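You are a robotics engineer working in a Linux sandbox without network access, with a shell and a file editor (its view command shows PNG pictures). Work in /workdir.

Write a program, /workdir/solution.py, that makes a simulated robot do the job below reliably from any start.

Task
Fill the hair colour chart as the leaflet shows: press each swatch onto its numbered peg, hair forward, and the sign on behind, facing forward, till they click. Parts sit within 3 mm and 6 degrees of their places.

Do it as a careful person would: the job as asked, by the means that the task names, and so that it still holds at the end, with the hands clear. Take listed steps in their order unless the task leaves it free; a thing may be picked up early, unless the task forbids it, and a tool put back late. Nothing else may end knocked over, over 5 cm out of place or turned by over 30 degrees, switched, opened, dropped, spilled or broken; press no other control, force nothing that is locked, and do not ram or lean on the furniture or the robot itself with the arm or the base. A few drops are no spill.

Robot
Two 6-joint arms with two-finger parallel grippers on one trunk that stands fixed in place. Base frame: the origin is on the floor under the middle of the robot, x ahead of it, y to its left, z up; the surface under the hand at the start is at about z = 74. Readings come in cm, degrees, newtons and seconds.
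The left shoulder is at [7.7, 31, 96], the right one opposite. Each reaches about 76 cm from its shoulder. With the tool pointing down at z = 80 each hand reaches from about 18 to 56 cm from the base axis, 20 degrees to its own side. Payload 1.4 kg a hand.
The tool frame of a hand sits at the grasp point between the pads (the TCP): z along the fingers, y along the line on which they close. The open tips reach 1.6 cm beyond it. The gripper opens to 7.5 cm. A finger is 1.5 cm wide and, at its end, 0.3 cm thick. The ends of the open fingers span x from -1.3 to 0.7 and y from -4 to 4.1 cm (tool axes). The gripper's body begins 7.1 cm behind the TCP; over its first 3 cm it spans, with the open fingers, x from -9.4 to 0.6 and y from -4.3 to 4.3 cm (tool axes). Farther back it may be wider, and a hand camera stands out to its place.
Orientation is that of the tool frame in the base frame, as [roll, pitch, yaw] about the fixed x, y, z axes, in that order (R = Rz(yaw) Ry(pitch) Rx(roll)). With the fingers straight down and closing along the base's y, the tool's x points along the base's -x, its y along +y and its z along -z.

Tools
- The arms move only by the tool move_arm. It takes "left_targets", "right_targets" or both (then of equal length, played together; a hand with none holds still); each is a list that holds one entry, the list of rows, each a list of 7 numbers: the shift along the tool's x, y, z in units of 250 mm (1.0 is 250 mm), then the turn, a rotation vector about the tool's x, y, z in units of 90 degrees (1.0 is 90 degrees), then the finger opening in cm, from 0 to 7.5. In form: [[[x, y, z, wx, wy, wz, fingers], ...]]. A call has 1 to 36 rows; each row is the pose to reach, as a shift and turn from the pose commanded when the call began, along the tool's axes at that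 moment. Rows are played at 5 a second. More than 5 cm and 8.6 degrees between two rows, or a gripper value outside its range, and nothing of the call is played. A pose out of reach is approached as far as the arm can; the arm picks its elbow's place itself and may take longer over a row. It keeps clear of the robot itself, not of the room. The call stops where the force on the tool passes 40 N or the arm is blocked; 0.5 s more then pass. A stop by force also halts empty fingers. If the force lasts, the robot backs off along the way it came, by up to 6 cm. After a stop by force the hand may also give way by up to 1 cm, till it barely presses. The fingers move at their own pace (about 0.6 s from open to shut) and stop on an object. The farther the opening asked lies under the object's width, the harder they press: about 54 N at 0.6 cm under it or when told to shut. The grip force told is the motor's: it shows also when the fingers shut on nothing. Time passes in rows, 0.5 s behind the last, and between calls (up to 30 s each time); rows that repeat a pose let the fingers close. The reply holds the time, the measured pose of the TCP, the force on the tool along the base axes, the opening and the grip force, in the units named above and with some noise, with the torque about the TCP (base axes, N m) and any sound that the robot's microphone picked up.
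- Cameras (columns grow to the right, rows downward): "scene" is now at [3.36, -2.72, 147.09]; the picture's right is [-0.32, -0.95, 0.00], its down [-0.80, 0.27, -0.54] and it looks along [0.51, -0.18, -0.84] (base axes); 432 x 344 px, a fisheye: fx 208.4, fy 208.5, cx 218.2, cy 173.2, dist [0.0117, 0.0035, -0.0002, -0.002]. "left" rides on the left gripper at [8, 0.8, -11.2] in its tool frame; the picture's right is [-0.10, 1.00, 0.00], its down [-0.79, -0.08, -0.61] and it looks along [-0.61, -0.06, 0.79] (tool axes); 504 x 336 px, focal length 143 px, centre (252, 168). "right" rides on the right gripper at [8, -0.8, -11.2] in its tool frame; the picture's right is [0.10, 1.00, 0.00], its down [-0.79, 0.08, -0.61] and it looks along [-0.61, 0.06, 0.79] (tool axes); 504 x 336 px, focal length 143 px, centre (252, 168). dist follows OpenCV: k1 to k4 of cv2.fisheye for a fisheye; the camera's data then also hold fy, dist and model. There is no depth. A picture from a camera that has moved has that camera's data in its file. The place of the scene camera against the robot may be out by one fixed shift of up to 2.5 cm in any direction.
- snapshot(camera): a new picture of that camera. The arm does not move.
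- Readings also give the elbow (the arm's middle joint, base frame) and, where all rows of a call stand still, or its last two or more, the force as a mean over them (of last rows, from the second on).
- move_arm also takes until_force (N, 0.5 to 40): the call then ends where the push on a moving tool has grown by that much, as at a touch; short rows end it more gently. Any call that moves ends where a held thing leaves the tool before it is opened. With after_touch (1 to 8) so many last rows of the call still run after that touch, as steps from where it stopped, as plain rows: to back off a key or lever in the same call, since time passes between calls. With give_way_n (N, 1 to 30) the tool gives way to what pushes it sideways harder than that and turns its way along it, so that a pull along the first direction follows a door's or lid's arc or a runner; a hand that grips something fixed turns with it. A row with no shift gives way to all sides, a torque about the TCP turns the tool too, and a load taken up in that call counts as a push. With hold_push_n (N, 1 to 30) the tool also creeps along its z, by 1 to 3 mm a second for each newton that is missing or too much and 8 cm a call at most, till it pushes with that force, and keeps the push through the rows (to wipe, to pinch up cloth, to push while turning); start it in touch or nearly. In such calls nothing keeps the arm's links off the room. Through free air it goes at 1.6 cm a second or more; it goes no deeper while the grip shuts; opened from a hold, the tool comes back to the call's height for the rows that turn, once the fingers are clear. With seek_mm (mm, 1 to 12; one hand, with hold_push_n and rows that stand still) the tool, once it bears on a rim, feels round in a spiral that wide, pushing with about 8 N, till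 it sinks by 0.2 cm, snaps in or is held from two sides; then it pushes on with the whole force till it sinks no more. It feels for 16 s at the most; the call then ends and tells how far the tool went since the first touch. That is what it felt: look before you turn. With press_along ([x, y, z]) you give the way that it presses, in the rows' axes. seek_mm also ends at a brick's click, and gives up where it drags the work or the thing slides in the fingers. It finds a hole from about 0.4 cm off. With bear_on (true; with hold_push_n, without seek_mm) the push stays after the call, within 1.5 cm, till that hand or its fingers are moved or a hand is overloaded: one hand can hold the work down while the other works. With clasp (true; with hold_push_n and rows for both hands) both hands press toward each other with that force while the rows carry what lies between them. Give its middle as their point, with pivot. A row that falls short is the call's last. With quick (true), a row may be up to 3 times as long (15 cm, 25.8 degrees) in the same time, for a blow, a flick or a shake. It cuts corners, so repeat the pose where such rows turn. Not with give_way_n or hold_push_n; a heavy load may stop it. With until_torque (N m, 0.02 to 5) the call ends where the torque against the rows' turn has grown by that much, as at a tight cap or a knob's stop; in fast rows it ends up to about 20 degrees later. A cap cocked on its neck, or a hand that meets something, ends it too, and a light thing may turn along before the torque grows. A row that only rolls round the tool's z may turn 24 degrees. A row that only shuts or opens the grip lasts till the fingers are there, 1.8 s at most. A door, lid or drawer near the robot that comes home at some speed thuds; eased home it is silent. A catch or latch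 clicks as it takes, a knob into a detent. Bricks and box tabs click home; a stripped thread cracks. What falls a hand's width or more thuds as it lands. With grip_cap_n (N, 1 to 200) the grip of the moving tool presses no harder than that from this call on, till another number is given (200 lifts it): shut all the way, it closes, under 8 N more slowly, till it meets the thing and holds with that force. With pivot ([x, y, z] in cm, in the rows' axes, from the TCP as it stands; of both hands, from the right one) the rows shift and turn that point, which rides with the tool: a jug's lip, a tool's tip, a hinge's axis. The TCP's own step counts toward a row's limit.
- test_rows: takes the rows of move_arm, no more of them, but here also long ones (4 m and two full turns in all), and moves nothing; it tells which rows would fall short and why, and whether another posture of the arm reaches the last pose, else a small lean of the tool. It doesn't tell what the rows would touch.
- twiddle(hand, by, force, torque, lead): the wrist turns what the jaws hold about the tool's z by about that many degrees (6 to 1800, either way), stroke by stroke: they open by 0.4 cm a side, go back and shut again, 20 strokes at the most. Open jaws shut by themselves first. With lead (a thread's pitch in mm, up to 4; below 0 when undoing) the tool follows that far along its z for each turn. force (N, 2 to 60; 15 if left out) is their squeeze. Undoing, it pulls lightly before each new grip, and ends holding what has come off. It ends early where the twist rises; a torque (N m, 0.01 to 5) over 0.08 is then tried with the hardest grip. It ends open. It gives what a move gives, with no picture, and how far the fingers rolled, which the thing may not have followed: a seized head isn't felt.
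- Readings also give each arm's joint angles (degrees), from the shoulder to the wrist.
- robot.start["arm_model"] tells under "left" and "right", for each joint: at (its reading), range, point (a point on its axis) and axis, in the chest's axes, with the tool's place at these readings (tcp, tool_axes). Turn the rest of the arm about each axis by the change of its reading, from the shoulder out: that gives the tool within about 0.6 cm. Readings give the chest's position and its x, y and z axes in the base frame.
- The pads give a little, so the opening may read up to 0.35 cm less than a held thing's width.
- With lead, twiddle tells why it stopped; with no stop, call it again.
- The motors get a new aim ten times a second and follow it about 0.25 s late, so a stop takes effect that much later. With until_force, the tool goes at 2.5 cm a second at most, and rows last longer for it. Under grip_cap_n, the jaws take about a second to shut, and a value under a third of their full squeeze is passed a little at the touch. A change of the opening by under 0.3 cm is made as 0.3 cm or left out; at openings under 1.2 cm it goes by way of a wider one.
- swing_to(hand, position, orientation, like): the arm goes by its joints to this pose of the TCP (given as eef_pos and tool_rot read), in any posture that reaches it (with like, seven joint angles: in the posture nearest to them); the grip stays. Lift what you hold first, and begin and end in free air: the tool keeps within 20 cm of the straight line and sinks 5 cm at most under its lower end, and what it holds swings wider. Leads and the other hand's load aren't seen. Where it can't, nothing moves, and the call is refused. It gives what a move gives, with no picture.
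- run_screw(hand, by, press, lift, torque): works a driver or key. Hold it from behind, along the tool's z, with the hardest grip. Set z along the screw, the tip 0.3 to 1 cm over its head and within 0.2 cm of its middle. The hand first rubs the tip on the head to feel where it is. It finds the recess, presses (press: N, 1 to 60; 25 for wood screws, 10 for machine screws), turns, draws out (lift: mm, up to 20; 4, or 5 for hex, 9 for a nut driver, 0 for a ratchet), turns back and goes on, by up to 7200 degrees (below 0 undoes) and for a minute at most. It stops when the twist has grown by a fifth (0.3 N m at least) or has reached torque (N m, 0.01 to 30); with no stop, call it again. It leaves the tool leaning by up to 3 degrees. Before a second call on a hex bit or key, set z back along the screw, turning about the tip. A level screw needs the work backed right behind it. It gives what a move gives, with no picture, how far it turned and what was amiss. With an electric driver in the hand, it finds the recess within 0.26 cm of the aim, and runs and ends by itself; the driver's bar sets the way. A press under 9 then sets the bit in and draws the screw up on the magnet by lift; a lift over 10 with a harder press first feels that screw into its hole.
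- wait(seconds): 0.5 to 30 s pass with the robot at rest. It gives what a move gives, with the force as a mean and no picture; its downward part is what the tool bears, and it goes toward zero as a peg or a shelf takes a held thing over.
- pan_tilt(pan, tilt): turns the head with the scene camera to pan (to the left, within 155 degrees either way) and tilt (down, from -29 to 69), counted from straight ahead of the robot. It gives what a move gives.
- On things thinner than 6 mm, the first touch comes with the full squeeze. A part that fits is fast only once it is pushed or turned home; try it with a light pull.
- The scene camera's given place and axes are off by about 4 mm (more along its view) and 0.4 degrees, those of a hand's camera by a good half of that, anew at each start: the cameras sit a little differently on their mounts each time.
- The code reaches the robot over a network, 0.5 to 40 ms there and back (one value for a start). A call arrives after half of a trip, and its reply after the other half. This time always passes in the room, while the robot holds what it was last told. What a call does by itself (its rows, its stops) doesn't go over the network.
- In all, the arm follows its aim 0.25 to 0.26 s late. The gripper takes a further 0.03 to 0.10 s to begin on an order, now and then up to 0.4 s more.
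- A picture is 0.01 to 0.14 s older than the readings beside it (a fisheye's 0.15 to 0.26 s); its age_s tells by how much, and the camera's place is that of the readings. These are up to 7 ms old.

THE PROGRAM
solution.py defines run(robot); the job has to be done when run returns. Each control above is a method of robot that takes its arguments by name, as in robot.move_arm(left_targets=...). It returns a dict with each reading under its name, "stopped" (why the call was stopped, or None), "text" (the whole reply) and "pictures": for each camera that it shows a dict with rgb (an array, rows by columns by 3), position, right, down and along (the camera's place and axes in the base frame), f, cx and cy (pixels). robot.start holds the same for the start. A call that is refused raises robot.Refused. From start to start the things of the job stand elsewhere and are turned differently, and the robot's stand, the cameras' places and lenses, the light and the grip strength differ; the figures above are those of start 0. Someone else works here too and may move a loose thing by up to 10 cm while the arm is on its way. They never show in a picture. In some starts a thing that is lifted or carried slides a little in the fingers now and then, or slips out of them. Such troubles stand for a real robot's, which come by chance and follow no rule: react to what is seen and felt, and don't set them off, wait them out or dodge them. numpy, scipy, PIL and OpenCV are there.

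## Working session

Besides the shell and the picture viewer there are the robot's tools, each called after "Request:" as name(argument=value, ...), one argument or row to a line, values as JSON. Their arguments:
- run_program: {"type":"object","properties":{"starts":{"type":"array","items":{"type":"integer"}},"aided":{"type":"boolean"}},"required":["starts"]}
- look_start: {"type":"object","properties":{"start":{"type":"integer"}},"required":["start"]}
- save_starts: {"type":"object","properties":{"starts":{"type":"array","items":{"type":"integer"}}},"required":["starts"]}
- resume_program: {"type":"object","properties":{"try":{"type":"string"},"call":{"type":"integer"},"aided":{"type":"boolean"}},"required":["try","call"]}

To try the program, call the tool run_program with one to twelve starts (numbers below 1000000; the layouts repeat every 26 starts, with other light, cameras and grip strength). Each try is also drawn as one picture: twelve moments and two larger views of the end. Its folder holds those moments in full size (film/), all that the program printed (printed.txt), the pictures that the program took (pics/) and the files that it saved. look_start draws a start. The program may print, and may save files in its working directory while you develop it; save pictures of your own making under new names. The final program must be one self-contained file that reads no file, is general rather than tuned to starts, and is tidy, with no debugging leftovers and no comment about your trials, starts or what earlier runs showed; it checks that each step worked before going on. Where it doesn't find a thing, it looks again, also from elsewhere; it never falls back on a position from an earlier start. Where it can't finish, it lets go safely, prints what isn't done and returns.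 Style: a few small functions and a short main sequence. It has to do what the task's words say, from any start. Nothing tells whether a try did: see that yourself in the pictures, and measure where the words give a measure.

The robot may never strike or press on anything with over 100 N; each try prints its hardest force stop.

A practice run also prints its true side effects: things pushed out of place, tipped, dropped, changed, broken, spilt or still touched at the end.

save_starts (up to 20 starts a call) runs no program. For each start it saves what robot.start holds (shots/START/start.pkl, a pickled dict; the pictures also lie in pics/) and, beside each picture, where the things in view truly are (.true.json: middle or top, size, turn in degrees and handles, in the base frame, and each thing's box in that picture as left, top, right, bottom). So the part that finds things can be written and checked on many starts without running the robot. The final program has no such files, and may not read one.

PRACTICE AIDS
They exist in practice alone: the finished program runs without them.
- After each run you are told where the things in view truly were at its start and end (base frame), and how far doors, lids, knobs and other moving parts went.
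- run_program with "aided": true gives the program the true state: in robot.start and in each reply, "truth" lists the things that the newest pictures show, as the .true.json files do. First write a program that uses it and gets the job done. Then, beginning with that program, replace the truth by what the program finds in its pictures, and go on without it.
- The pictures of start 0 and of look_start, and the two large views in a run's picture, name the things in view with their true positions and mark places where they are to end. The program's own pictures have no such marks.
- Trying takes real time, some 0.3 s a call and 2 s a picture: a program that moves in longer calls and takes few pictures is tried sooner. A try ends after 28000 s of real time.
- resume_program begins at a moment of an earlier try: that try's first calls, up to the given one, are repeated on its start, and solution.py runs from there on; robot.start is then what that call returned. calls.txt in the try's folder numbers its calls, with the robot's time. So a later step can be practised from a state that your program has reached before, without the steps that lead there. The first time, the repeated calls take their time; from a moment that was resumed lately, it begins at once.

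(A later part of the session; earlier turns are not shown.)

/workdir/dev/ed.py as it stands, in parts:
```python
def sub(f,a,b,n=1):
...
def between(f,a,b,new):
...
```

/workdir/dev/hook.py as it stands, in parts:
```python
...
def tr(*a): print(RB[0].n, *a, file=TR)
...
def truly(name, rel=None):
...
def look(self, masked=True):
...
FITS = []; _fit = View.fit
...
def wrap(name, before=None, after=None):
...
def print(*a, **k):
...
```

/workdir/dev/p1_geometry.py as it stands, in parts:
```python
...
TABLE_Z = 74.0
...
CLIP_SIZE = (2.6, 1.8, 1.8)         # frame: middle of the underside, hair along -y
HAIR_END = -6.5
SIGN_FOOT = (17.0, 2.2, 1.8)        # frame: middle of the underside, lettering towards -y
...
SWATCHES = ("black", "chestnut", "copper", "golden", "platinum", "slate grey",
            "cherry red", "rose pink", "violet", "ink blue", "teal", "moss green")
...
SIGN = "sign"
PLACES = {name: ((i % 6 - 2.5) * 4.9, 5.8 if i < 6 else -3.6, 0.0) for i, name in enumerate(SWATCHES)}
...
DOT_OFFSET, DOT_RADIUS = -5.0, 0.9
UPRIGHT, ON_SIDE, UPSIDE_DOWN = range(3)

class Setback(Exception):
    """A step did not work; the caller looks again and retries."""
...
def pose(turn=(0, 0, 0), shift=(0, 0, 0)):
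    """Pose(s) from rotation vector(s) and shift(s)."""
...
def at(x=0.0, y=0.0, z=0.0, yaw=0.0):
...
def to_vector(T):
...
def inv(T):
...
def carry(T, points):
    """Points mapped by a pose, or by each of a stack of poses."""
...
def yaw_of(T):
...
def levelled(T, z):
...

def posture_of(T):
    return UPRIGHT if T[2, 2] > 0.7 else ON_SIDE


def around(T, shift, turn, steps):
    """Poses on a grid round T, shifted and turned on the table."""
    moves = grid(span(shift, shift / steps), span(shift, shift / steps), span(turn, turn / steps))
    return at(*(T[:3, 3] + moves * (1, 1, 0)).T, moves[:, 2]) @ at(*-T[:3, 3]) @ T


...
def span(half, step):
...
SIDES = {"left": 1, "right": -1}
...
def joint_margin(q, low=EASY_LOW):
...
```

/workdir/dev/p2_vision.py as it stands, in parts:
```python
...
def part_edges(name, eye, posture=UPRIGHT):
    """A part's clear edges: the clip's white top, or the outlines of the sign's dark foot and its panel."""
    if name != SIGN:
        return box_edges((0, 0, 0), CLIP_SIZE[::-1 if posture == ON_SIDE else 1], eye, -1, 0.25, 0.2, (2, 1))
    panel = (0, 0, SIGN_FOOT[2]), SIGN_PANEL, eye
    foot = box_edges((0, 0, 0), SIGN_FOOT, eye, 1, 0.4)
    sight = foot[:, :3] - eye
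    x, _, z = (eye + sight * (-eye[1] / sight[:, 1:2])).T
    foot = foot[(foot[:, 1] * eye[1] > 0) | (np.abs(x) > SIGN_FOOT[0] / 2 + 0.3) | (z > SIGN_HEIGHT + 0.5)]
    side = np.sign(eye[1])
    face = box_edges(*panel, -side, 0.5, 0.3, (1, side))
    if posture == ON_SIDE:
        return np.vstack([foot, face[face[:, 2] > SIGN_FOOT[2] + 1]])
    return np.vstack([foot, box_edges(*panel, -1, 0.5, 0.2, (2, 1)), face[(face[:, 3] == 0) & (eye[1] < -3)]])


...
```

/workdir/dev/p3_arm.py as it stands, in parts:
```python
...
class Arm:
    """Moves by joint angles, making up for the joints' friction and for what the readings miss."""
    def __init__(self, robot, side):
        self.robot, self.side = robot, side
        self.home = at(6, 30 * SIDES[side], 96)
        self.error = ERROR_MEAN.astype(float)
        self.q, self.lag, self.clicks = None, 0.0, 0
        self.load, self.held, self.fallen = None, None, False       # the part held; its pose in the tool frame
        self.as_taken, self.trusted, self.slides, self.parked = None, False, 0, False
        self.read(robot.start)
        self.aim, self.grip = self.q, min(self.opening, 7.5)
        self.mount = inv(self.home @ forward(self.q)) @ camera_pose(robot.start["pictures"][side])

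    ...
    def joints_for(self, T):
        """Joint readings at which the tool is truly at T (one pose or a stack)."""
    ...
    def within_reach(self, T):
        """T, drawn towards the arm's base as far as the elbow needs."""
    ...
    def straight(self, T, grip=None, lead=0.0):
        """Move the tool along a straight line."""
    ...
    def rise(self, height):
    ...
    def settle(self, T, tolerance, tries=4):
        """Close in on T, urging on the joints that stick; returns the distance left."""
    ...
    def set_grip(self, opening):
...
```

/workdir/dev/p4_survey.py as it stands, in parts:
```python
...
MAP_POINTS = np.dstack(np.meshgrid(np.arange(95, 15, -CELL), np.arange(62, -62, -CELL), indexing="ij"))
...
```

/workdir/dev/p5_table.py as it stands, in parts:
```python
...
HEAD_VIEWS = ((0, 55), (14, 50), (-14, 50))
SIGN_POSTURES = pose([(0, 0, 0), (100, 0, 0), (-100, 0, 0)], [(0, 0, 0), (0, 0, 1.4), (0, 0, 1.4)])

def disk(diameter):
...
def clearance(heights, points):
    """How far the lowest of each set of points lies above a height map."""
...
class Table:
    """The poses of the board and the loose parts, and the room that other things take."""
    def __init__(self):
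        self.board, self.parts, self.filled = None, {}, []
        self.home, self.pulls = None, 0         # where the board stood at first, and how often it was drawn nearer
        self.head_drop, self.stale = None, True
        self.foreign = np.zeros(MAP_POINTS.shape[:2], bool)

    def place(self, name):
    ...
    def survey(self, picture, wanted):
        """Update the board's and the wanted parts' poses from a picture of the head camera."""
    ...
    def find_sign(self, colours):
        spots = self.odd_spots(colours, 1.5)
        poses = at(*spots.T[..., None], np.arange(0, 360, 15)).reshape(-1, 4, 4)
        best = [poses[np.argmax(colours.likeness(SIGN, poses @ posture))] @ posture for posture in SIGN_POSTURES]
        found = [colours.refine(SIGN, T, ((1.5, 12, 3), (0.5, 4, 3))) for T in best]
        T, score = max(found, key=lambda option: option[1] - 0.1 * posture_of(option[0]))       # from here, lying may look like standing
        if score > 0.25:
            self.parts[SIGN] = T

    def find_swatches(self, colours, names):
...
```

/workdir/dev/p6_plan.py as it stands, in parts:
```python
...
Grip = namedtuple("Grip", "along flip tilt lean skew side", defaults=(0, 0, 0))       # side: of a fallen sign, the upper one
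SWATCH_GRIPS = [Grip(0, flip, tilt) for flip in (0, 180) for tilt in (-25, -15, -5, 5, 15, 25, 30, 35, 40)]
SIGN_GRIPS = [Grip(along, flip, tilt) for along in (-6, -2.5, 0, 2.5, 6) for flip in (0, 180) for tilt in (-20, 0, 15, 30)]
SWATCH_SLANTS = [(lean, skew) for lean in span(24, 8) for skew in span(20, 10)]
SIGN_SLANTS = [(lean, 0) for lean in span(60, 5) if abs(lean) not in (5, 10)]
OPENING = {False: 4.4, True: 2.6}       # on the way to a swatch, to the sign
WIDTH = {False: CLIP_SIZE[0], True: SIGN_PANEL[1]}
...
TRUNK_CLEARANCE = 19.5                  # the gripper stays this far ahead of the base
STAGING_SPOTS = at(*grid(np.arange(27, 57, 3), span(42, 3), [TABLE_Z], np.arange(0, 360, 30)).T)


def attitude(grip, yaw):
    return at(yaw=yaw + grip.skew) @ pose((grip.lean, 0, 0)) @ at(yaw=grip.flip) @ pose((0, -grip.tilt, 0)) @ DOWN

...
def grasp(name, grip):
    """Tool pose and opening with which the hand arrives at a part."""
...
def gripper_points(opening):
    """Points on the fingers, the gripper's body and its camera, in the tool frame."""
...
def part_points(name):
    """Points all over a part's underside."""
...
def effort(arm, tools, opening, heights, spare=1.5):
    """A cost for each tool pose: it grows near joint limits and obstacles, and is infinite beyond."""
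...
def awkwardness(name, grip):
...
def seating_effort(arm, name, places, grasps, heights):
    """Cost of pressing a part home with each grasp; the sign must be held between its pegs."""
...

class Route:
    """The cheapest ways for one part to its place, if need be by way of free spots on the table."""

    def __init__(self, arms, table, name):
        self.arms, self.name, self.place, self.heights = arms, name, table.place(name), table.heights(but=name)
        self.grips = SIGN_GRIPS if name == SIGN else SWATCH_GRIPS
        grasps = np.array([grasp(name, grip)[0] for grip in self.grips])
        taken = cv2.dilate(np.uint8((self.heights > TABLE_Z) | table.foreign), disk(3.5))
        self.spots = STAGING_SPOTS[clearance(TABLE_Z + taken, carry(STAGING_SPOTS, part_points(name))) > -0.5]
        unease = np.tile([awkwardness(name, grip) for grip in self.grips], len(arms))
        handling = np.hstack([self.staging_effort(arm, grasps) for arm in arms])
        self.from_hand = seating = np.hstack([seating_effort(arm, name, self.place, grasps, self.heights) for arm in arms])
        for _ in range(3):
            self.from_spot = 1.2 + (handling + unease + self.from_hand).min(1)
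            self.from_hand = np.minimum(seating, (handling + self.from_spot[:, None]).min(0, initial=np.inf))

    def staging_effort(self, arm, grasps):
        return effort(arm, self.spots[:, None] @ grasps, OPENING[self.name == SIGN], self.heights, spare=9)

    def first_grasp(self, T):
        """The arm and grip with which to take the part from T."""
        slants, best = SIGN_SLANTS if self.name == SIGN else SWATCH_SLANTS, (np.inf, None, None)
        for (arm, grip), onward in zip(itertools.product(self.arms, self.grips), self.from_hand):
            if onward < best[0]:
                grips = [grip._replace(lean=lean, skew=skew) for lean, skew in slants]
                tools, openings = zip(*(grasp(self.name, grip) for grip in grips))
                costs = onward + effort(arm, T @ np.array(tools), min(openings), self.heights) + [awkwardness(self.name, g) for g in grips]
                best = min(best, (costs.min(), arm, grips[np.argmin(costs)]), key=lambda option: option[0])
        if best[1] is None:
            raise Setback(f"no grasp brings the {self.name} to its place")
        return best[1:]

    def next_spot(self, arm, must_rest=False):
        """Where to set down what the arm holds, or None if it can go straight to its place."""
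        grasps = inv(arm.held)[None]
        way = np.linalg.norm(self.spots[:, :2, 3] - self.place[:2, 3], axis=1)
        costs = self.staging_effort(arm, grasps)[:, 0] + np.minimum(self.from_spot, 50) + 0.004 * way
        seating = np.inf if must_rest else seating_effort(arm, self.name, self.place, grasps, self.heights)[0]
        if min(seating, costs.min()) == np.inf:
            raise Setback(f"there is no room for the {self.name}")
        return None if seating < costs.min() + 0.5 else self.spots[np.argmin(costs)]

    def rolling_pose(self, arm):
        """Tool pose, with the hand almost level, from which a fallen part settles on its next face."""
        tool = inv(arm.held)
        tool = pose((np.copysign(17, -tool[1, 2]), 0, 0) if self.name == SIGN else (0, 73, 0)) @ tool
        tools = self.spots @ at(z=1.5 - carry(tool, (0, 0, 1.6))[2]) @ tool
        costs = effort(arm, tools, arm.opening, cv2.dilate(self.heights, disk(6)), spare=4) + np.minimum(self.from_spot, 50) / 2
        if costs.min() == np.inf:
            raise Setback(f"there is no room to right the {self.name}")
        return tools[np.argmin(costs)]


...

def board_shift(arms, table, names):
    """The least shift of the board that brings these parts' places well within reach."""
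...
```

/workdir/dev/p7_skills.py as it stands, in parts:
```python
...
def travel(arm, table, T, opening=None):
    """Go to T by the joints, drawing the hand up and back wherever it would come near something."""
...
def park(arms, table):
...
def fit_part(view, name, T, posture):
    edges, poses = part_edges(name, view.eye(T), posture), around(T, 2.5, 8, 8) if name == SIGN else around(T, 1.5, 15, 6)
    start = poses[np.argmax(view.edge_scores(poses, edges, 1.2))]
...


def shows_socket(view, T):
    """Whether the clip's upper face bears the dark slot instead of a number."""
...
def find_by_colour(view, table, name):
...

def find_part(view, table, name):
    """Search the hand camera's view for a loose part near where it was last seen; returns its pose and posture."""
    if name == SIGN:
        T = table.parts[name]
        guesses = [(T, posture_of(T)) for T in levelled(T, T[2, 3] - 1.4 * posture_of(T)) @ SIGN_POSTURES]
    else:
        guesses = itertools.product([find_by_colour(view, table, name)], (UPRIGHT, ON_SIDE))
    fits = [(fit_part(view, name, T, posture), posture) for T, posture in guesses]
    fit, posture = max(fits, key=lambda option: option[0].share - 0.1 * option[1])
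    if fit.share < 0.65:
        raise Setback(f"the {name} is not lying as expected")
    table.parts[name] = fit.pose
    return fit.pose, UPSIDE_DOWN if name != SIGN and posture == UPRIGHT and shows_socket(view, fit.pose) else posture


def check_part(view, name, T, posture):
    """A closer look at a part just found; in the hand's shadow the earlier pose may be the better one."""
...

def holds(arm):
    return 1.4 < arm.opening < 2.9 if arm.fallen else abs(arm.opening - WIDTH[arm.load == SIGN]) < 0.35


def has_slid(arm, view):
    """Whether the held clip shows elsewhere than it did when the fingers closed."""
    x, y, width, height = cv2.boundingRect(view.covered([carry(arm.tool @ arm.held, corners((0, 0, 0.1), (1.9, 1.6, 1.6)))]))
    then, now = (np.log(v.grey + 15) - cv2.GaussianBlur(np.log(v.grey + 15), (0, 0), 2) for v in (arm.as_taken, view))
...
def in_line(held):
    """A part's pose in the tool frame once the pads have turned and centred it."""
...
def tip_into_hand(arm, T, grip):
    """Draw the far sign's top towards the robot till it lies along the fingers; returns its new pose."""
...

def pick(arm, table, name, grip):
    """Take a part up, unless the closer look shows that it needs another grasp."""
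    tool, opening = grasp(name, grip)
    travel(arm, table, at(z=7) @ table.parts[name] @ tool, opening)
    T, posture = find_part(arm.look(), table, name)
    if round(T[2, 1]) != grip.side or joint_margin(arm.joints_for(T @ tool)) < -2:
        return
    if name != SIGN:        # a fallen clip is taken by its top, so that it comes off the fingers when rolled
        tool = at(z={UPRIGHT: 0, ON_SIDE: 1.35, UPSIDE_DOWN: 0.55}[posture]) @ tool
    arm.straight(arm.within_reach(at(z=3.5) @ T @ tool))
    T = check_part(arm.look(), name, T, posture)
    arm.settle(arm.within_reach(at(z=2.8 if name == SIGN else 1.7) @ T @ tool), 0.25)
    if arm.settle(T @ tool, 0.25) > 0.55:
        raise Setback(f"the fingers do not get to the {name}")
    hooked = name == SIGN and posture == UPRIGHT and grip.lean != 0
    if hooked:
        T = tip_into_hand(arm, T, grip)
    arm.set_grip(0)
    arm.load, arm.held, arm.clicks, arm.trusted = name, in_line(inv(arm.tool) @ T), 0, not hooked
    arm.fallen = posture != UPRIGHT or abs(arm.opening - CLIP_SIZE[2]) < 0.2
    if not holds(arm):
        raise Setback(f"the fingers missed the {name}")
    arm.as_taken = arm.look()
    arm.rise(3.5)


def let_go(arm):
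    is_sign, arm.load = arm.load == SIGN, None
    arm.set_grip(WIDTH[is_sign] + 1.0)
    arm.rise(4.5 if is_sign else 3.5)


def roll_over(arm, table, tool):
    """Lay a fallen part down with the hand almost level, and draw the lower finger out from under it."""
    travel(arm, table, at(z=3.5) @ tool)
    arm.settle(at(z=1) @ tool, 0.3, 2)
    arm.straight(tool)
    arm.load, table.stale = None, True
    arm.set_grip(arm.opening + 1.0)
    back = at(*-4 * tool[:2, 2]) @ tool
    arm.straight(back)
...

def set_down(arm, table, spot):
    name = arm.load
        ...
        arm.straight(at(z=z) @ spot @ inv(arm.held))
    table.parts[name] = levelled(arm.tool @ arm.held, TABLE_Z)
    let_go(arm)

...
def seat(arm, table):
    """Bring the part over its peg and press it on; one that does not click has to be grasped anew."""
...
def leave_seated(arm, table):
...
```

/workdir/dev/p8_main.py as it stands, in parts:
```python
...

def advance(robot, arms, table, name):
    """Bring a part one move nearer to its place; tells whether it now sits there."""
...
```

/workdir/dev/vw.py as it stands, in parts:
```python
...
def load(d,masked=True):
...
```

```bash
cd /workdir/dev
mkdir -p bak2; cp p[1-8]_*.py bak2/; cat hook.py; cat ex9.py; cat t13.py; cat ed.py; cat lay.py
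```

```text
# ---- dev only
import pickle, time, traceback, os, sys
np.set_printoptions(precision=2, suppress=True, linewidth=190)
LOG = []; VIEWS = []; RB = [None]; TR = open('trace.txt', 'w', buffering=1)
def tr(*a): print(RB[0].n, *a, file=TR)
class Logged:
    def __init__(s, robot): s.robot = robot; s.start = robot.start; s.Refused = robot.Refused; s.truth = robot.start.get('truth'); s.n = 0
    def __getattr__(s, name):
        def call(**kw):
            r = getattr(s.robot, name)(**kw); s.n += 1
            if r.get('truth'): s.truth = list({**{t['name']: t for t in s.truth or []}, **{t['name']: t for t in r['truth']}}.values())
            LOG.append((name, kw, {k: v for k, v in r.items() if k not in ('pictures', 'truth')}))
            if r.get('heard') or r.get('stopped'): tr('   HEARD', r.get('heard'), r.get('stopped'))
            return r
        return call
def thing(robot, name):
    return [t for t in robot.truth if name in t['name']][0]
def true_of(robot, name):
    t = thing(robot, name); T = at(*t['centre'], t['yaw'])
    return T @ (at(0, 0, .3) if name == 'board' else at(0, 0, -3.4) if name == 'sign' else at(0, 2.82, -.9))
def truly(name, rel=None):
    R = RB[0]
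    try: T = true_of(R, name); B = true_of(R, 'board') @ at(*PLACES[name]) if rel else np.eye(4); return f"true{to_vector(inv(B) @ T)[[3, 4, 5, 2]]} tilt {thing(R, name)['tilt']}"
    except Exception: return ''
_look = Arm.look
def look(self, masked=True):
    v = _look(self, masked); f = sys._getframe(1); fn = f.f_code.co_name
    if fn == 'wrapped': fn = '?'
    VIEWS.append(dict(n=RB[0].n, side=self.side, camera=v.camera, tool=self.tool, opening=self.opening, load=self.load, held=self.held, by=fn, name=f.f_locals.get('name'), truth=RB[0].truth, q=self.q, trusted=self.trusted,
                      board=TB[0].board if TB else None, parts=dict(TB[0].parts) if TB else {}, filled=list(TB[0].filled) if TB else []))
    return v
Arm.look = look
TB = []; _ti = Table.__init__
def ti(self): _ti(self); TB.append(self)
Table.__init__ = ti
FITS = []; _fit = View.fit
def fit(self, *a, **k): f = _fit(self, *a, **k); FITS.append(f); return f
View.fit = fit
def last(): return f'share {FITS[-1].share:.2f}/{FITS[-1].count}'
def wrap(name, before=None, after=None):
    f = globals().get(name)
    def wrapped(*a, **k):
        s = before(*a, **k) if before else None
        try: r = f(*a, **k)
        except Setback as e:
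            if not hasattr(e, 'seen'): e.seen = 1; tr('  SETBACK in', name, e, last() if FITS else '')
            raise
        if after: after(r, s, *a, **k)
        return r
    if f: globals()[name] = wrapped
def rel(arm, place): return to_vector(inv(place) @ arm.tool @ arm.held)
wrap('calibrate', None, lambda r, s, arm, t: tr('calib', arm.side, arm.error))
wrap('look_over', None, lambda r, s, robot, arms, t, *a: tr('survey', t.board[:2, 3], round(yaw_of(t.board)), 'missing', [n for n in PLACES if n not in t.parts and n not in t.filled], 'tilted', [(x['name'][:6], x['centre'], x['tilt']) for x in robot.truth or [] if x.get('tilt', 0) > 4], 'off',
     [n for n in t.parts if robot.truth and any(n in x['name'] for x in robot.truth) and not np.less(gap(inv(t.board) @ t.parts[n], inv(true_of(robot, 'board')) @ true_of(robot, n)), (1.2, 15)).all()]))
wrap('pick', lambda arm, t, n, g: tr('PICK', n, arm.side, tuple(map(int, g))), lambda r, s, arm, t, n, g: tr(' held', arm.opening, to_vector(grasp(n, g._replace(lean=0, skew=0))[0] @ arm.held)) if arm.load else tr(' not taken'))
wrap('find_part', lambda arm, t, n: t.parts[n], lambda r, s, arm, t, n: tr(' part', [f'{x.share:.2f}/{x.count}' for x in FITS[-3 if n == SIGN else -2:]], to_vector(inv(s) @ r[0])[2:], 'POSTURE%d' % r[1] if r[1] else '', truly(n) if r[1] else ''))
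wrap('check_part', None, lambda r, s, arm, n, T, p: tr(' part2', last(), to_vector(inv(T) @ r)[2:]))
wrap('see_load', lambda arm, *a, **k: arm.held, lambda r, s, arm, *a, **k: tr(' load', last(), to_vector(inv(s) @ arm.held), arm.opening, '' if arm.trusted else 'SLID'))
wrap('see_place', None, lambda r, s, arm, *a, **k: tr(' place', last(), rel(arm, r), truly(arm.load, 1)))
wrap('drop_onto_peg', lambda *a: RB[0].n, lambda r, s, arm, place, *a: tr(' DROP', r, 'calls', RB[0].n - s, rel(arm, place)))
wrap('press', lambda *a: RB[0].n, lambda r, s, arm, place, *a: tr(' PRESS', arm.clicks, 'calls', RB[0].n - s, rel(arm, place)))
wrap('roll_over', lambda arm, t, T: tr('ROLL', arm.load, T[:3, 3], arm.joints_for(T).round()))
wrap('seat', lambda arm, t: tr('SEAT', arm.load))
wrap('set_down', lambda arm, t, spot: tr('STAGE', arm.load, spot[:2, 3], round(yaw_of(spot))))
for _n in ('pull_board', 'push_board_back'): wrap(_n, lambda arms, t, *a: tr('BOARD pulled', (t.board - t.home)[:2, 3].round(1), round(yaw_of(inv(t.home) @ t.board)), *a))
_mt = cv2.matchTemplate
def mt(*a):
    r = _mt(*a); tr('  match', round(float(r[12:17].max()), 2), 'best', round(float(r.max()), 2), int(r.argmax()) - 14); return r
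cv2.matchTemplate = mt
wrap('advance'); wrap('get_ready')
_run = run
def run(robot):
    RB[0] = Logged(robot)
    try: _run(RB[0])
    finally: pickle.dump(LOG, open('log.pkl', 'wb')); pickle.dump(VIEWS, open('views.pkl', 'wb'))
_print = print
def print(*a, **k):
    if 'file' in k or not str(a[0]).startswith('Looking'): _print(*a, **k)
    else: tr('!!', *a)
def run(robot):
    arms, table = [Arm(robot, side) for side in SIDES], Table()
    persist(robot, arms, table, lambda: get_ready(robot, arms, table), 4)
    if robot.start['truth'] and thing(robot, 'sign')['tilt'] > 50:
        for name in ('chestnut', 'ink blue', SIGN):
            persist(robot, arms, table, lambda: advance(robot, arms, table, name), 10)
    else:
        for name in SWATCHES[:3]:
            SAB.add(name)
            persist(robot, arms, table, lambda: advance(robot, arms, table, name), 16)
    look_over(robot, arms, table)
SAB = set(); _deliver = deliver
def deliver(arm, arms, table):
    if arm.load in SAB: SAB.discard(arm.load); arm.fallen = True
    _deliver(arm, arms, table)
from vw import *
import time
class R: start=pickle.load(open('../shots/33/start.pkl','rb'))
arms=[Arm(R,s) for s in SIDES]
for s in (33,59):
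    tb=Table(); t=time.time(); tb.survey(pickle.load(open(f'../shots/{s}/start.pkl','rb'))['pictures']['scene'],list(PLACES)); T=tb.parts[SIGN]; print(time.time()-t,carry(T,(0,0,3.4)),yaw_of(T),T[2,:3])
tb.parts={SIGN:T}; tb.filled=list(SWATCHES)
arm,g=fallen_sign_grasp(arms,tb); print(arm.side,g); tool=T@grasp(SIGN,g)[0]; print(tool,arm.joints_for(tool))
arm.held=in_line(inv(tool)@T); arm.opening=1.8; arm.load=SIGN; X=Route(arms,tb,SIGN).rolling_pose(arm); print(X,arm.joints_for(X),X@arm.held)
arm.held=inv(at(z=.55)@grasp('teal',Grip(0,0,15))[0]); arm.opening=2.5; X=Route(arms,tb,'teal').rolling_pose(arm); print(X,arm.joints_for(X),X@arm.held)
for s in range(26):
    tb=Table(); tb.survey(pickle.load(open(f'../shots/{s}/start.pkl','rb'))['pictures']['scene'],[SIGN]); L=layout(s)
    print(s,np.round(gap(tb.parts[SIGN],L[SIGN]),1) if SIGN in tb.parts else None,end='; ')
def sub(f,a,b,n=1):
    s=open(f).read(); assert a in s,(f,a); open(f,'w').write(s.replace(a,b,n))
def between(f,a,b,new):
    s=open(f).read(); i=s.index(a); j=s.index(b,i) if b else len(s); open(f,'w').write(s[:i]+new+s[j:])
import json,glob,numpy as np,cv2,sys
exec(open('/workdir/dev/p1_geometry.py').read()+open('/workdir/dev/p2_vision.py').read())
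def things(s):
    d={}
    for f in glob.glob(f'/workdir/shots/{s}/pics/*.true.json'):
        for t in json.load(open(f))['things']: d[t['name']]=t
    return d
def layout(s):
    L={}
    for n,t in things(s).items():
        T=at(*t['centre'],t['yaw'])
        if 'board' in n: L['board']=T@at(0,0,.3)
        elif 'sign' in n: L[SIGN]=T@at(0,0,-3.4); L['sign_t']=t
        elif 'swatch' in n: L[n.replace(' hair swatch','')]=T@at(0,2.82,-.9)
        else: L[n]=t
    return L
if __name__=='__main__':
    k=3.0; ims=[]
    for s in range(26):
        L=layout(s); im=np.full((int(70*k),int(110*k),3),255,np.uint8)
        P=lambda p:np.round(np.c_[(55-p[:,1])*k,(92-p[:,0])*k]).astype(np.int32)
        def poly(T,p,c,fill=True):
            h=cv2.convexHull(P(carry(T,p))); (cv2.fillConvexPoly(im,h,c) if fill else cv2.polylines(im,[h],True,c))
        for sg in(1,-1):
            for r in(50,62): cv2.circle(im,tuple(map(int,P(np.array([[6,30*sg]]))[0])),int(r*k),(200,220,200))
        poly(L['board'],corners((0,0,0),BOARD_SIZE),(0,0,0),False)
        for n in SWATCHES:
            poly(L['board']@at(*PLACES[n]),corners((0,0,0),PEG_SIZE),(0,0,0))
            if n in L: poly(L[n],hair_hull(n),(120,180,250)); poly(L[n],corners((0,0,0),CLIP_SIZE),(0,0,200))
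        poly(L['board']@at(*PLACES[SIGN]),corners((0,0,0),SIGN_FOOT),(200,0,200),False)
        if SIGN in L: poly(L[SIGN],corners((0,0,0),SIGN_FOOT),(200,0,200))
        cv2.putText(im,f'{s} n={len(L)}',(3,12),0,.45,(0,0,0)); ims.append(im)
    ims+=[ims[0]*0]*4
    cv2.imwrite('/tmp/a.png',np.vstack([np.hstack(ims[i:i+5]) for i in range(0,30,5)]))
```

```bash
cd /workdir/dev; cat vw.py | head -20; cat > t16.py <<'E'
from vw import *
class R: start=pickle.load(open('../shots/0/start.pkl','rb'))
arms=[Arm(R,s) for s in SIDES]
bare=np.full(MAP_POINTS.shape[:2],TABLE_Z,np.float32)
arm=arms[0]
for posture in (1,-1,2):
  for lean,h in ((75,.6),(70,.6),(70,1.5),(65,1.5),(60,2.5),(65,3)):
    P=at(0,HAIR_END,h)@pose((lean,0,0))@pose((0,90*posture,0))@at(0,-HAIR_END,-.9)
    out=[]
    for g in SWATCH_GRIPS:
        G=grasp('teal',g)[0]
        tools=STAGING_SPOTS@P@G
        c=effort(arm,tools,4,bare,spare=6)
        q=arm.joints_for(tools); pitch=q[:,1:4].sum(1)
        room=(carry(tools[0],gripper_points(4))[:,2].min()-TABLE_Z)
        n=((c<1)&(pitch<200)).sum()
        if n: out.append(f'({g.flip},{g.tilt}):{n} r{room:.1f}')
    print(posture,lean,h,*out)
E
python3 t16.py
```

```text
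"""dev: load views of a run"""
from lay import *
import pickle,os
exec(''.join(open('/workdir/dev/'+f).read() for f in('p3_arm.py','p4_survey.py','p5_table.py','p6_plan.py','p7_skills.py')))
from PIL import Image
np.set_printoptions(precision=2, suppress=True, linewidth=190)
def views(run):
    V=pickle.load(open(f'/workdir/runs/{run}/views.pkl','rb'))
    files=sorted((f for f in os.listdir(f'/workdir/runs/{run}/pics') if f.endswith('.json') and 'scene' not in f and 'true' not in f and int(f.split('_')[0])>0),key=lambda f:int(f.split('_')[0]))
    for d,f in zip(V,files): d['run']=run; d['k']=int(f.split('_')[0]); assert d['side'] in f
    return V
def pic(run,n,side):
    b=f"/workdir/runs/{run}/pics/{n:03d}_{side}"; p=json.load(open(b+'.json')); p['rgb']=np.array(Image.open(b+'.png').convert('RGB')); return p
def load(d,masked=True):
    v=View(pic(d['run'],d['k'],d['side']),d['camera'])
    return v.without([carry(d['tool'],h) for h in gripper_hulls(d['opening'])]) if masked else v
def tthing(d,name): return [t for t in d['truth'] if name in t['name']][0]
def tpose(d,name):
    t=tthing(d,name); return at(*t['centre'],t['yaw'])@(at(0,0,.3) if name=='board' else at(0,0,-3.4) if name=='sign' else at(0,2.82,-.9))
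def crop(v,T,edges,half=40,k=4,text='',centre=(0,0,.9),gain=1.):
1 75 0.6 (0,-25):752 r1.9 (180,25):159 r0.9 (180,30):195 r1.8 (180,35):222 r2.8 (180,40):253 r3.9
1 70 0.6 (0,-25):750 r1.6 (180,25):167 r0.5 (180,30):197 r1.4 (180,35):230 r2.4 (180,40):273 r3.4
1 70 1.5 (0,-25):751 r2.5 (0,-15):523 r-0.2 (180,25):167 r1.4 (180,30):197 r2.3 (180,35):230 r3.3 (180,40):273 r4.3
1 65 1.5 (0,-25):720 r2.2 (180,25):171 r1.0 (180,30):199 r1.9 (180,35):241 r2.8 (180,40):273 r3.8
1 60 2.5 (0,-25):696 r2.9 (0,-15):520 r0.4 (180,15):25 r-0.1 (180,25):173 r1.5 (180,30):207 r2.4 (180,35):240 r3.3 (180,40):275 r4.2
1 65 3 (0,-25):717 r3.7 (0,-15):576 r1.1 (180,15):20 r0.7 (180,25):170 r2.5 (180,30):200 r3.4 (180,35):240 r4.3 (180,40):273 r5.3
-1 75 0.6 (0,-25):726 r1.9 (180,25):134 r0.9 (180,30):167 r1.8 (180,35):197 r2.8 (180,40):233 r3.9
-1 70 0.6 (0,-25):718 r1.6 (180,25):138 r0.5 (180,30):171 r1.4 (180,35):200 r2.4 (180,40):233 r3.4
-1 70 1.5 (0,-25):719 r2.5 (0,-15):476 r-0.2 (180,25):138 r1.4 (180,30):171 r2.3 (180,35):199 r3.3 (180,40):233 r4.3
-1 65 1.5 (0,-25):687 r2.2 (180,25):126 r1.0 (180,30):151 r1.9 (180,35):183 r2.8 (180,40):215 r3.8
-1 60 2.5 (0,-25):675 r2.9 (0,-15):490 r0.4 (180,15):15 r-0.1 (180,25):126 r1.5 (180,30):149 r2.4 (180,35):171 r3.3 (180,40):199 r4.2
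-1 65 3 (0,-25):683 r3.7 (0,-15):526 r1.1 (180,15):12 r0.7 (180,25):126 r2.5 (180,30):152 r3.4 (180,35):182 r4.3 (180,40):215 r5.3
2 75 0.6 (180,30):1 r-0.1 (180,35):130 r0.8 (180,40):159 r1.8
2 70 0.6 (180,40):129 r0.6
2 70 1.5 (180,35):1 r0.6 (180,40):129 r1.5
2 65 1.5 (180,40):5 r0.3
2 60 2.5
2 65 3 (180,40):5 r1.8
```

```bash
cd /workdir/dev; cat > /tmp/e.py <<'E'
from ed import *
# geometry
sub('p1_geometry.py','UPRIGHT, ON_SIDE, UPSIDE_DOWN = range(3)','UPRIGHT, ON_SIDE, UPSIDE_DOWN = range(3)        # how a swatch lies; the sign\'s are in SIGN_POSTURES')
between('p1_geometry.py','def posture_of','def around','')
sub('p2_vision.py','''    if posture == ON_SIDE:
        return np.vstack([foot,''','''    if posture != UPRIGHT:
        return np.vstack([foot,''')
sub('p3_arm.py','self.load, self.held, self.fallen = None, None, False       # the part held; its pose in the tool frame','self.load, self.held, self.posture = None, None, UPRIGHT    # the part held, its pose in the tool frame, how it lay')
# table
sub('p5_table.py','SIGN_POSTURES = pose([(0, 0, 0), (100, 0, 0), (-100, 0, 0)], [(0, 0, 0), (0, 0, 1.4), (0, 0, 1.4)])','SIGN_POSTURES = pose([(0, 0, 0), (100, 0, 0), (-100, 0, 0)], [(0, 0, 0), (0, 0, 1.4), (0, 0, 1.4)])      # upright, face down, face up')
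sub('p5_table.py','''        self.board, self.parts, self.filled = None, {}, []
''','''        self.board, self.parts, self.filled = None, {}, []
        self.postures = dict.fromkeys(PLACES, UPRIGHT)
''')
sub('p5_table.py','''        T, score = max(found, key=lambda option: option[1] - 0.1 * posture_of(option[0]))       # from here, lying may look like standing
        if score > 0.25:
            self.parts[SIGN] = T
''','''        posture = int(np.argmax(np.subtract([score for _, score in found], (0, 0.1, 0.1))))     # from here, lying may look like standing
        if found[posture][1] > 0.25:
            self.parts[SIGN], self.postures[SIGN] = found[posture][0], posture
''')
between('p6_plan.py','class Route','def board_shift','''class Route:
    """The cheapest ways for one part to its place, if need be by way of free spots on the table.

    For a fallen swatch they end where it is turned over.
    """

    def __init__(self, arms, table, name, posture=UPRIGHT):
        self.arms, self.name, self.posture = arms, name, posture
        self.place, self.heights = table.place(name), table.heights(but=name)
        self.grips = SIGN_GRIPS if name == SIGN else SWATCH_GRIPS
        self.grasps = np.array([grasp(name, grip)[0] for grip in self.grips])
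        taken = cv2.dilate(np.uint8((self.heights > TABLE_Z) | table.foreign), disk(3.5 if posture == UPRIGHT else 8))
        self.spots = STAGING_SPOTS[clearance(TABLE_Z + taken, carry(STAGING_SPOTS, part_points(name))) > -0.5]
        self.unease = np.tile([awkwardness(name, grip) for grip in self.grips], len(arms))
        handling = np.hstack([self.handling_effort(arm, self.spots, self.grasps) for arm in arms])
        self.from_hand = last = np.hstack([self.last_effort(arm, self.grasps) for arm in arms])
        for _ in range(3):
            self.from_spot = 1.2 + (handling + self.unease + self.from_hand).min(1)
            self.from_hand = np.minimum(last, (handling + self.from_spot[:, None]).min(0, initial=np.inf))

    def handling_effort(self, arm, poses, grasps, spare=9):
        return effort(arm, poses[:, None] @ grasps, OPENING[self.name == SIGN], self.heights, spare)

    def toppling_effort(self, arm, grasps):
        """For each spot and grasp: the cost of standing the swatch on its hair so that it falls there."""
        landing = np.minimum(self.handling_effort(arm, self.spots, self.grasps).min(1, keepdims=True), 5)
        return landing + self.handling_effort(arm, self.spots @ TOPPLING[self.posture], grasps, spare=3)

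    def last_effort(self, arm, grasps):
        if self.posture == UPRIGHT:
            return seating_effort(arm, self.name, self.place, grasps, self.heights)
        return self.toppling_effort(arm, grasps).min(0, initial=np.inf)

    def first_grasp(self, T):
        """The arm and grip with which to take the part from T."""
        slants, best = SIGN_SLANTS if self.name == SIGN else SWATCH_SLANTS, (np.inf, None, None)
        for (arm, grip), onward in zip(itertools.product(self.arms, self.grips), self.from_hand):
            if onward < best[0]:
                grips = [grip._replace(lean=lean, skew=skew) for lean, skew in slants]
                tools, openings = zip(*(grasp(self.name, grip) for grip in grips))
                costs = onward + effort(arm, T @ np.array(tools), min(openings), self.heights) + [awkwardness(self.name, g) for g in grips]
                best = min(best, (costs.min(), arm, grips[np.argmin(costs)]), key=lambda option: option[0])
        if best[1] is None:
            raise Setback(f"no grasp brings the {self.name} to its place")
        return best[1:]

    def next_spot(self, arm, must_rest=False):
        """Where to set down what the arm holds, or None if it can go straight to the route's end."""
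        grasps = inv(arm.held)[None]
        way = np.linalg.norm(self.spots[:, :2, 3] - self.place[:2, 3], axis=1)
        costs = self.handling_effort(arm, self.spots, grasps)[:, 0] + np.minimum(self.from_spot, 50) + 0.004 * way
        last = np.inf if must_rest else self.last_effort(arm, grasps)[0]
        if min(last, costs.min()) == np.inf:
            raise Setback(f"there is no room for the {self.name}")
        return None if last < costs.min() + 0.5 else self.spots[np.argmin(costs)]

    def toppling_spot(self, arm):
        return self.spots[np.argmin(self.toppling_effort(arm, inv(arm.held)[None]))]

    def meeting(self, giver):
        """Where one arm holds the fallen sign upright in the air, and the arm and grip that take it over."""
        poses = at(z=10) @ STAGING_SPOTS
        taking = np.hstack([self.handling_effort(arm, poses, self.grasps) + 50 * (arm is giver) for arm in self.arms])
        costs = self.handling_effort(giver, poses, inv(giver.held)[None], spare=3) + taking + 2 * self.unease + self.from_hand
        if costs.min() > 50:
            raise Setback("the hands cannot meet to right the sign")
        spot, arm, grip = np.unravel_index(np.argmin(costs), (len(poses), len(self.arms), len(self.grips)))
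        return poses[spot], self.arms[arm], self.grips[grip]


def fallen_sign_grasp(arms, table):
    """The arm and grip with which to take the fallen sign by its foot."""
    T, heights = table.parts[SIGN], table.heights(but=SIGN)
    side = np.sign(T[2, 1])
    grips = [Grip(along, flip, tilt, -side * lean, 0, side)
             for _, flip, tilt, *_ in SWATCH_GRIPS for along in span(6, 2) for lean in range(0, 41, 10)]
    tools, openings = zip(*(grasp(SIGN, grip) for grip in grips))
    unease = [awkwardness(SIGN, grip) + abs(grip.along) / 4 for grip in grips]
    costs = np.array([effort(arm, T @ np.array(tools), openings[0], heights) + unease for arm in arms])
    if costs.min() == np.inf:
        raise Setback("the fallen sign is out of reach")
    return arms[costs.argmin() // len(grips)], grips[costs.argmin() % len(grips)]


''')
sub('p6_plan.py','''np.arange(0, 360, 30)).T)
''','''np.arange(0, 360, 30)).T)
# A fallen swatch stood on the tip of its hair, leaning so that it comes down the right way up.
TOPPLING = {posture: at(0, HAIR_END, 0.9) @ pose((lean, 0, 0)) @ pose((0, roll, 0)) @ at(0, -HAIR_END, -0.9)
            for posture, lean, roll in ((ON_SIDE, 65, 90), (UPSIDE_DOWN, 75, 180))}
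''')
f='p7_skills.py'
between(f,'def find_part','def check_part','''def find_part(view, table, name):
    """Search the hand camera's view for a loose part near where it was last seen; the table's entries follow."""
    if name == SIGN:
        guesses = enumerate(table.parts[SIGN] @ inv(SIGN_POSTURES[table.postures[SIGN]]) @ SIGN_POSTURES)
    else:
        guesses = itertools.product((UPRIGHT, ON_SIDE), [find_by_colour(view, table, name)])
    fits = [(posture, fit_part(view, name, T, posture)) for posture, T in guesses]
    posture, fit = max(fits, key=lambda option: option[1].share + 0.1 * (option[0] == UPRIGHT))
    if fit.share < 0.65:
        raise Setback(f"the {name} is not lying as expected")
    if name != SIGN and posture == UPRIGHT and shows_socket(view, fit.pose):
        posture = UPSIDE_DOWN
    table.parts[name], table.postures[name] = fit.pose, posture


''')
between(f,'def holds','def has_slid','''def holds(arm):
    if arm.load == SIGN and arm.posture != UPRIGHT:
        return 1.4 < arm.opening < 2.4
    return abs(arm.opening - (CLIP_SIZE[2] if arm.posture == ON_SIDE else WIDTH[arm.load == SIGN])) < 0.35


''')
between(f,'def pick','def set_down','''def pick(arm, table, name, grip):
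    """Close the fingers on a part; tells False if the closer look shows that it needs another grasp."""
    (tool, opening), posture = grasp(name, grip), table.postures[name]
    travel(arm, table, at(z=7) @ table.parts[name] @ tool, opening)
    find_part(arm.look(), table, name)
    T = table.parts[name]
    if table.postures[name] != posture or joint_margin(arm.joints_for(T @ tool)) < -2:
        return False
    arm.straight(arm.within_reach(at(z=3.5) @ T @ tool))
    T = check_part(arm.look(), name, T, posture)
    arm.settle(arm.within_reach(at(z=2.8 if name == SIGN else 1.7 + 0.8 * (posture == ON_SIDE)) @ T @ tool), 0.25)
    if arm.settle(T @ tool, 0.25) > 0.55:
        raise Setback(f"the fingers do not get to the {name}")
    hooked = name == SIGN and posture == UPRIGHT and grip.lean != 0
    if hooked:
        T = tip_into_hand(arm, T, grip)
    arm.set_grip(0)
    arm.load, arm.held, arm.clicks, arm.trusted = name, in_line(inv(arm.tool) @ T), 0, not hooked
    arm.posture = ON_SIDE if name != SIGN and abs(arm.opening - CLIP_SIZE[2]) < 0.2 else posture
    if not holds(arm):
        raise Setback(f"the fingers missed the {name}")
    arm.as_taken = arm.look()
    return True


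def let_go(arm):
    is_sign, arm.load = arm.load == SIGN, None
    arm.set_grip(WIDTH[is_sign] + 1.0)
    arm.rise(4.5 if is_sign else 3.5)


def topple(arm, table, spot):
    """Stand a fallen swatch on its hair, a little past upright, and let it tip over."""
    name, tool = arm.load, spot @ TOPPLING[arm.posture] @ inv(arm.held)
    travel(arm, table, at(z=3) @ tool)
    arm.settle(tool, 0.3, 2)
    arm.load, table.postures[name], table.stale = None, UPRIGHT, True
    arm.set_grip(7.5)
    arm.rise(6)


def hand_over(giver, table, T, taker, grip):
    """Hold the fallen sign upright in the air and take its panel with the other hand."""
    travel(giver, table, T @ inv(giver.held))
    giver.settle(T @ inv(giver.held), 0.3, 2)
    if not holds(giver):
        raise Setback("the sign is not in the hand")
    table.parts[SIGN], table.postures[SIGN] = giver.tool @ giver.held, UPRIGHT
    if not pick(taker, table, SIGN, grip):
        raise Setback("the sign has turned in the hand")
    giver.load = None
    giver.set_grip(SIGN_FOOT[2] + 1.5)
    giver.straight(giver.tool @ at(z=-4))
    taker.rise(3.5)
    park([giver], table)


''')
sub(f,'''    table.parts[name] = levelled(arm.tool @ arm.held, TABLE_Z)
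    let_go''','''    table.parts[name], table.postures[name] = levelled(arm.tool @ arm.held, TABLE_Z), arm.posture
    let_go''')
sub(f,'around(T, 1.5, 15, 6)','around(T, 1.5, 24, 6)')
f='p8_main.py'
between(f,'''        T = table.parts[name]
        arm, grip''','def advance','''        posture = table.postures[name]
        if name == SIGN and posture != UPRIGHT:
            arm, grip = fallen_sign_grasp(arms, table)
        else:
            arm, grip = Route(arms, table, name, posture).first_grasp(table.parts[name])
        park([other for other in arms if other is not arm], table)
        if pick(arm, table, name, grip):
            arm.rise(3.5)


def deliver(arm, arms, table):
    if arm.load == SIGN and arm.posture != UPRIGHT:
        return hand_over(arm, table, *Route(arms, table, SIGN).meeting(arm))
    route = Route(arms, table, arm.load, arm.posture)
    spot = route.next_spot(arm, must_rest=not arm.trusted)
    if spot is not None:
        set_down(arm, table, spot)
    elif arm.posture != UPRIGHT:
        topple(arm, table, route.toppling_spot(arm))
    else:
        seat(arm, table)
        if arm.clicks:
            leave_seated(arm, table)


''')
h='hook.py'
between(h,"wrap('find_part'","wrap('check_part'","""wrap('find_part', lambda arm, t, n: t.parts[n], lambda r, s, arm, t, n: tr(' part', [f'{x.share:.2f}/{x.count}' for x in FITS[-3 if n == SIGN else -2:]], to_vector(inv(s) @ t.parts[n])[2:], 'POSTURE%d' % t.postures[n] if t.postures[n] else '', truly(n) if t.postures[n] else ''))
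""")
between(h,"wrap('roll_over'","wrap('seat'","""wrap('topple', lambda arm, t, T: tr('ROLL', arm.load, arm.posture, T[:3, 3], round(yaw_of(T)), arm.joints_for(T @ TOPPLING[arm.posture] @ inv(arm.held)).round()))
wrap('hand_over', lambda arm, t, T, other, g: tr('ROLL handover', T[:3, 3], round(yaw_of(T)), arm.joints_for(T @ inv(arm.held)).round(), other.joints_for(T @ grasp(SIGN, g)[0]).round()))
""")
E
PYTHONPATH=. python3 /tmp/e.py; grep -n "posture_of\|\.fallen\|staging_effort\|rolling_pose\|roll_over" p[1-8]_*.py hook.py
cat > t13.py <<'E'
from vw import *
import time
class R: start=pickle.load(open('../shots/33/start.pkl','rb'))
arms=[Arm(R,s) for s in SIDES]
tb=Table(); tb.survey(pickle.load(open(f'../shots/33/start.pkl','rb'))['pictures']['scene'],list(PLACES)); T=tb.parts[SIGN]; print(tb.postures[SIGN])
for name in SWATCHES:
  for posture in (1,2):
    t=time.time(); r=Route(arms,tb,name,posture)
    try: arm,g=r.first_grasp(tb.parts[name])
    except Setback as e: print(name,e); continue
    arm.held=in_line(inv(grasp(name,g)[0])); s=r.next_spot(arm)
    if s is None: s=r.toppling_spot(arm); print(name,posture,arm.side,tuple(map(int,g)),'topple',s[:2,3],arm.joints_for(s@TOPPLING[posture]@inv(arm.held)).round(),round(time.time()-t,1))
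    else: print(name,posture,arm.side,tuple(map(int,g)),'stage',s[:2,3],round(r.from_spot.min(),1))
tb.parts={SIGN:T}; tb.filled=list(SWATCHES)
arm,g=fallen_sign_grasp(arms,tb); print(arm.side,g); tool=T@grasp(SIGN,g)[0]
for a in arms:
  for along in (-6,0,6):
    for flip in (0,180):
      for tilt in (-25,0,40):
        a.held=in_line(inv(grasp(SIGN,g._replace(along=along,flip=flip,tilt=tilt))[0]))
        try: X,o,g2=Route(arms,tb,SIGN).meeting(a); print(a.side,along,flip,tilt,X[:2,3],round(yaw_of(X)),a.joints_for(X@inv(a.held)).round(),tuple(g2)[:3],o.joints_for(X@grasp(SIGN,g2)[0]).round())
        except Setback as e: print(a.side,along,flip,tilt,e)
E
python3 t13.py
```

```text
0
black 1 left (0, 0, 30, 0, 0, 0) stage [ 27. -12.] 1.4
black 2 left (0, 0, 30, 0, 0, 0) stage [ 27. -12.] 1.5
chestnut 1 right (0, 0, 25, 0, 0, 0) stage [27. -9.] 1.4
chestnut 2 right (0, 0, 25, 0, 0, 0) stage [27. -9.] 1.5
copper 1 left (0, 0, 5, 0, 0, 0) stage [27. -3.] 1.4
copper 2 left (0, 0, 5, 0, 0, 0) stage [27. -3.] 1.5
golden 1 right (0, 0, -25, 0, 0, 0) topple [ 36. -27.] [-23.  26. 136.  28. -67. -73.] 0.2
golden 2 right (0, 0, 5, 0, 0, 0) stage [27.  0.] 1.5
platinum 1 left (0, 0, 25, 0, 0, 0) stage [27.  0.] 1.4
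platinum 2 left (0, 0, 25, 0, 0, 0) stage [27.  0.] 1.5
slate grey 1 right (0, 0, 5, 0, 0, 0) stage [27.  0.] 1.4
slate grey 2 right (0, 0, 5, 0, 0, 0) stage [27.  0.] 1.5
cherry red 1 left (0, 0, 25, 0, 0, 0) stage [ 27. -12.] 1.4
cherry red 2 left (0, 0, 25, 0, 0, 0) stage [ 27. -12.] 1.5
rose pink 1 left (0, 0, 5, 0, 0, 0) stage [27. -9.] 1.4
rose pink 2 left (0, 0, 5, 0, 0, 0) stage [27. -9.] 1.5
violet 1 right (0, 0, -25, 0, 0, 0) topple [ 39. -42.] [-44.  26. 134.   7. -67. -50.] 0.2
violet 2 right (0, 0, 5, 0, 0, 0) stage [27. -3.] 1.5
ink blue 1 right (0, 0, 25, 0, 0, 0) stage [27.  0.] 1.4
ink blue 2 right (0, 0, 25, 0, 0, 0) stage [27.  0.] 1.5
teal 1 left (0, 0, 5, 0, 0, 0) stage [30. 21.] 1.4
teal 2 left (0, 0, 5, 0, 0, 0) stage [30. 21.] 1.5
moss green 1 right (0, 0, 5, 0, 0, 0) stage [27.  0.] 1.4
moss green 2 right (0, 0, 5, 0, 0, 0) stage [27.  0.] 1.5Traceback (most recent call last):
  File "/workdir/dev/t13.py", line 15, in <module>
    arm,g=fallen_sign_grasp(arms,tb); print(arm.side,g); tool=T@grasp(SIGN,g)[0]
          ~~~~~~~~~~~~~~~~~^^^^^^^^^
  File "<string>", line 565, in fallen_sign_grasp
lay.Setback: the fallen sign is out of reach
```

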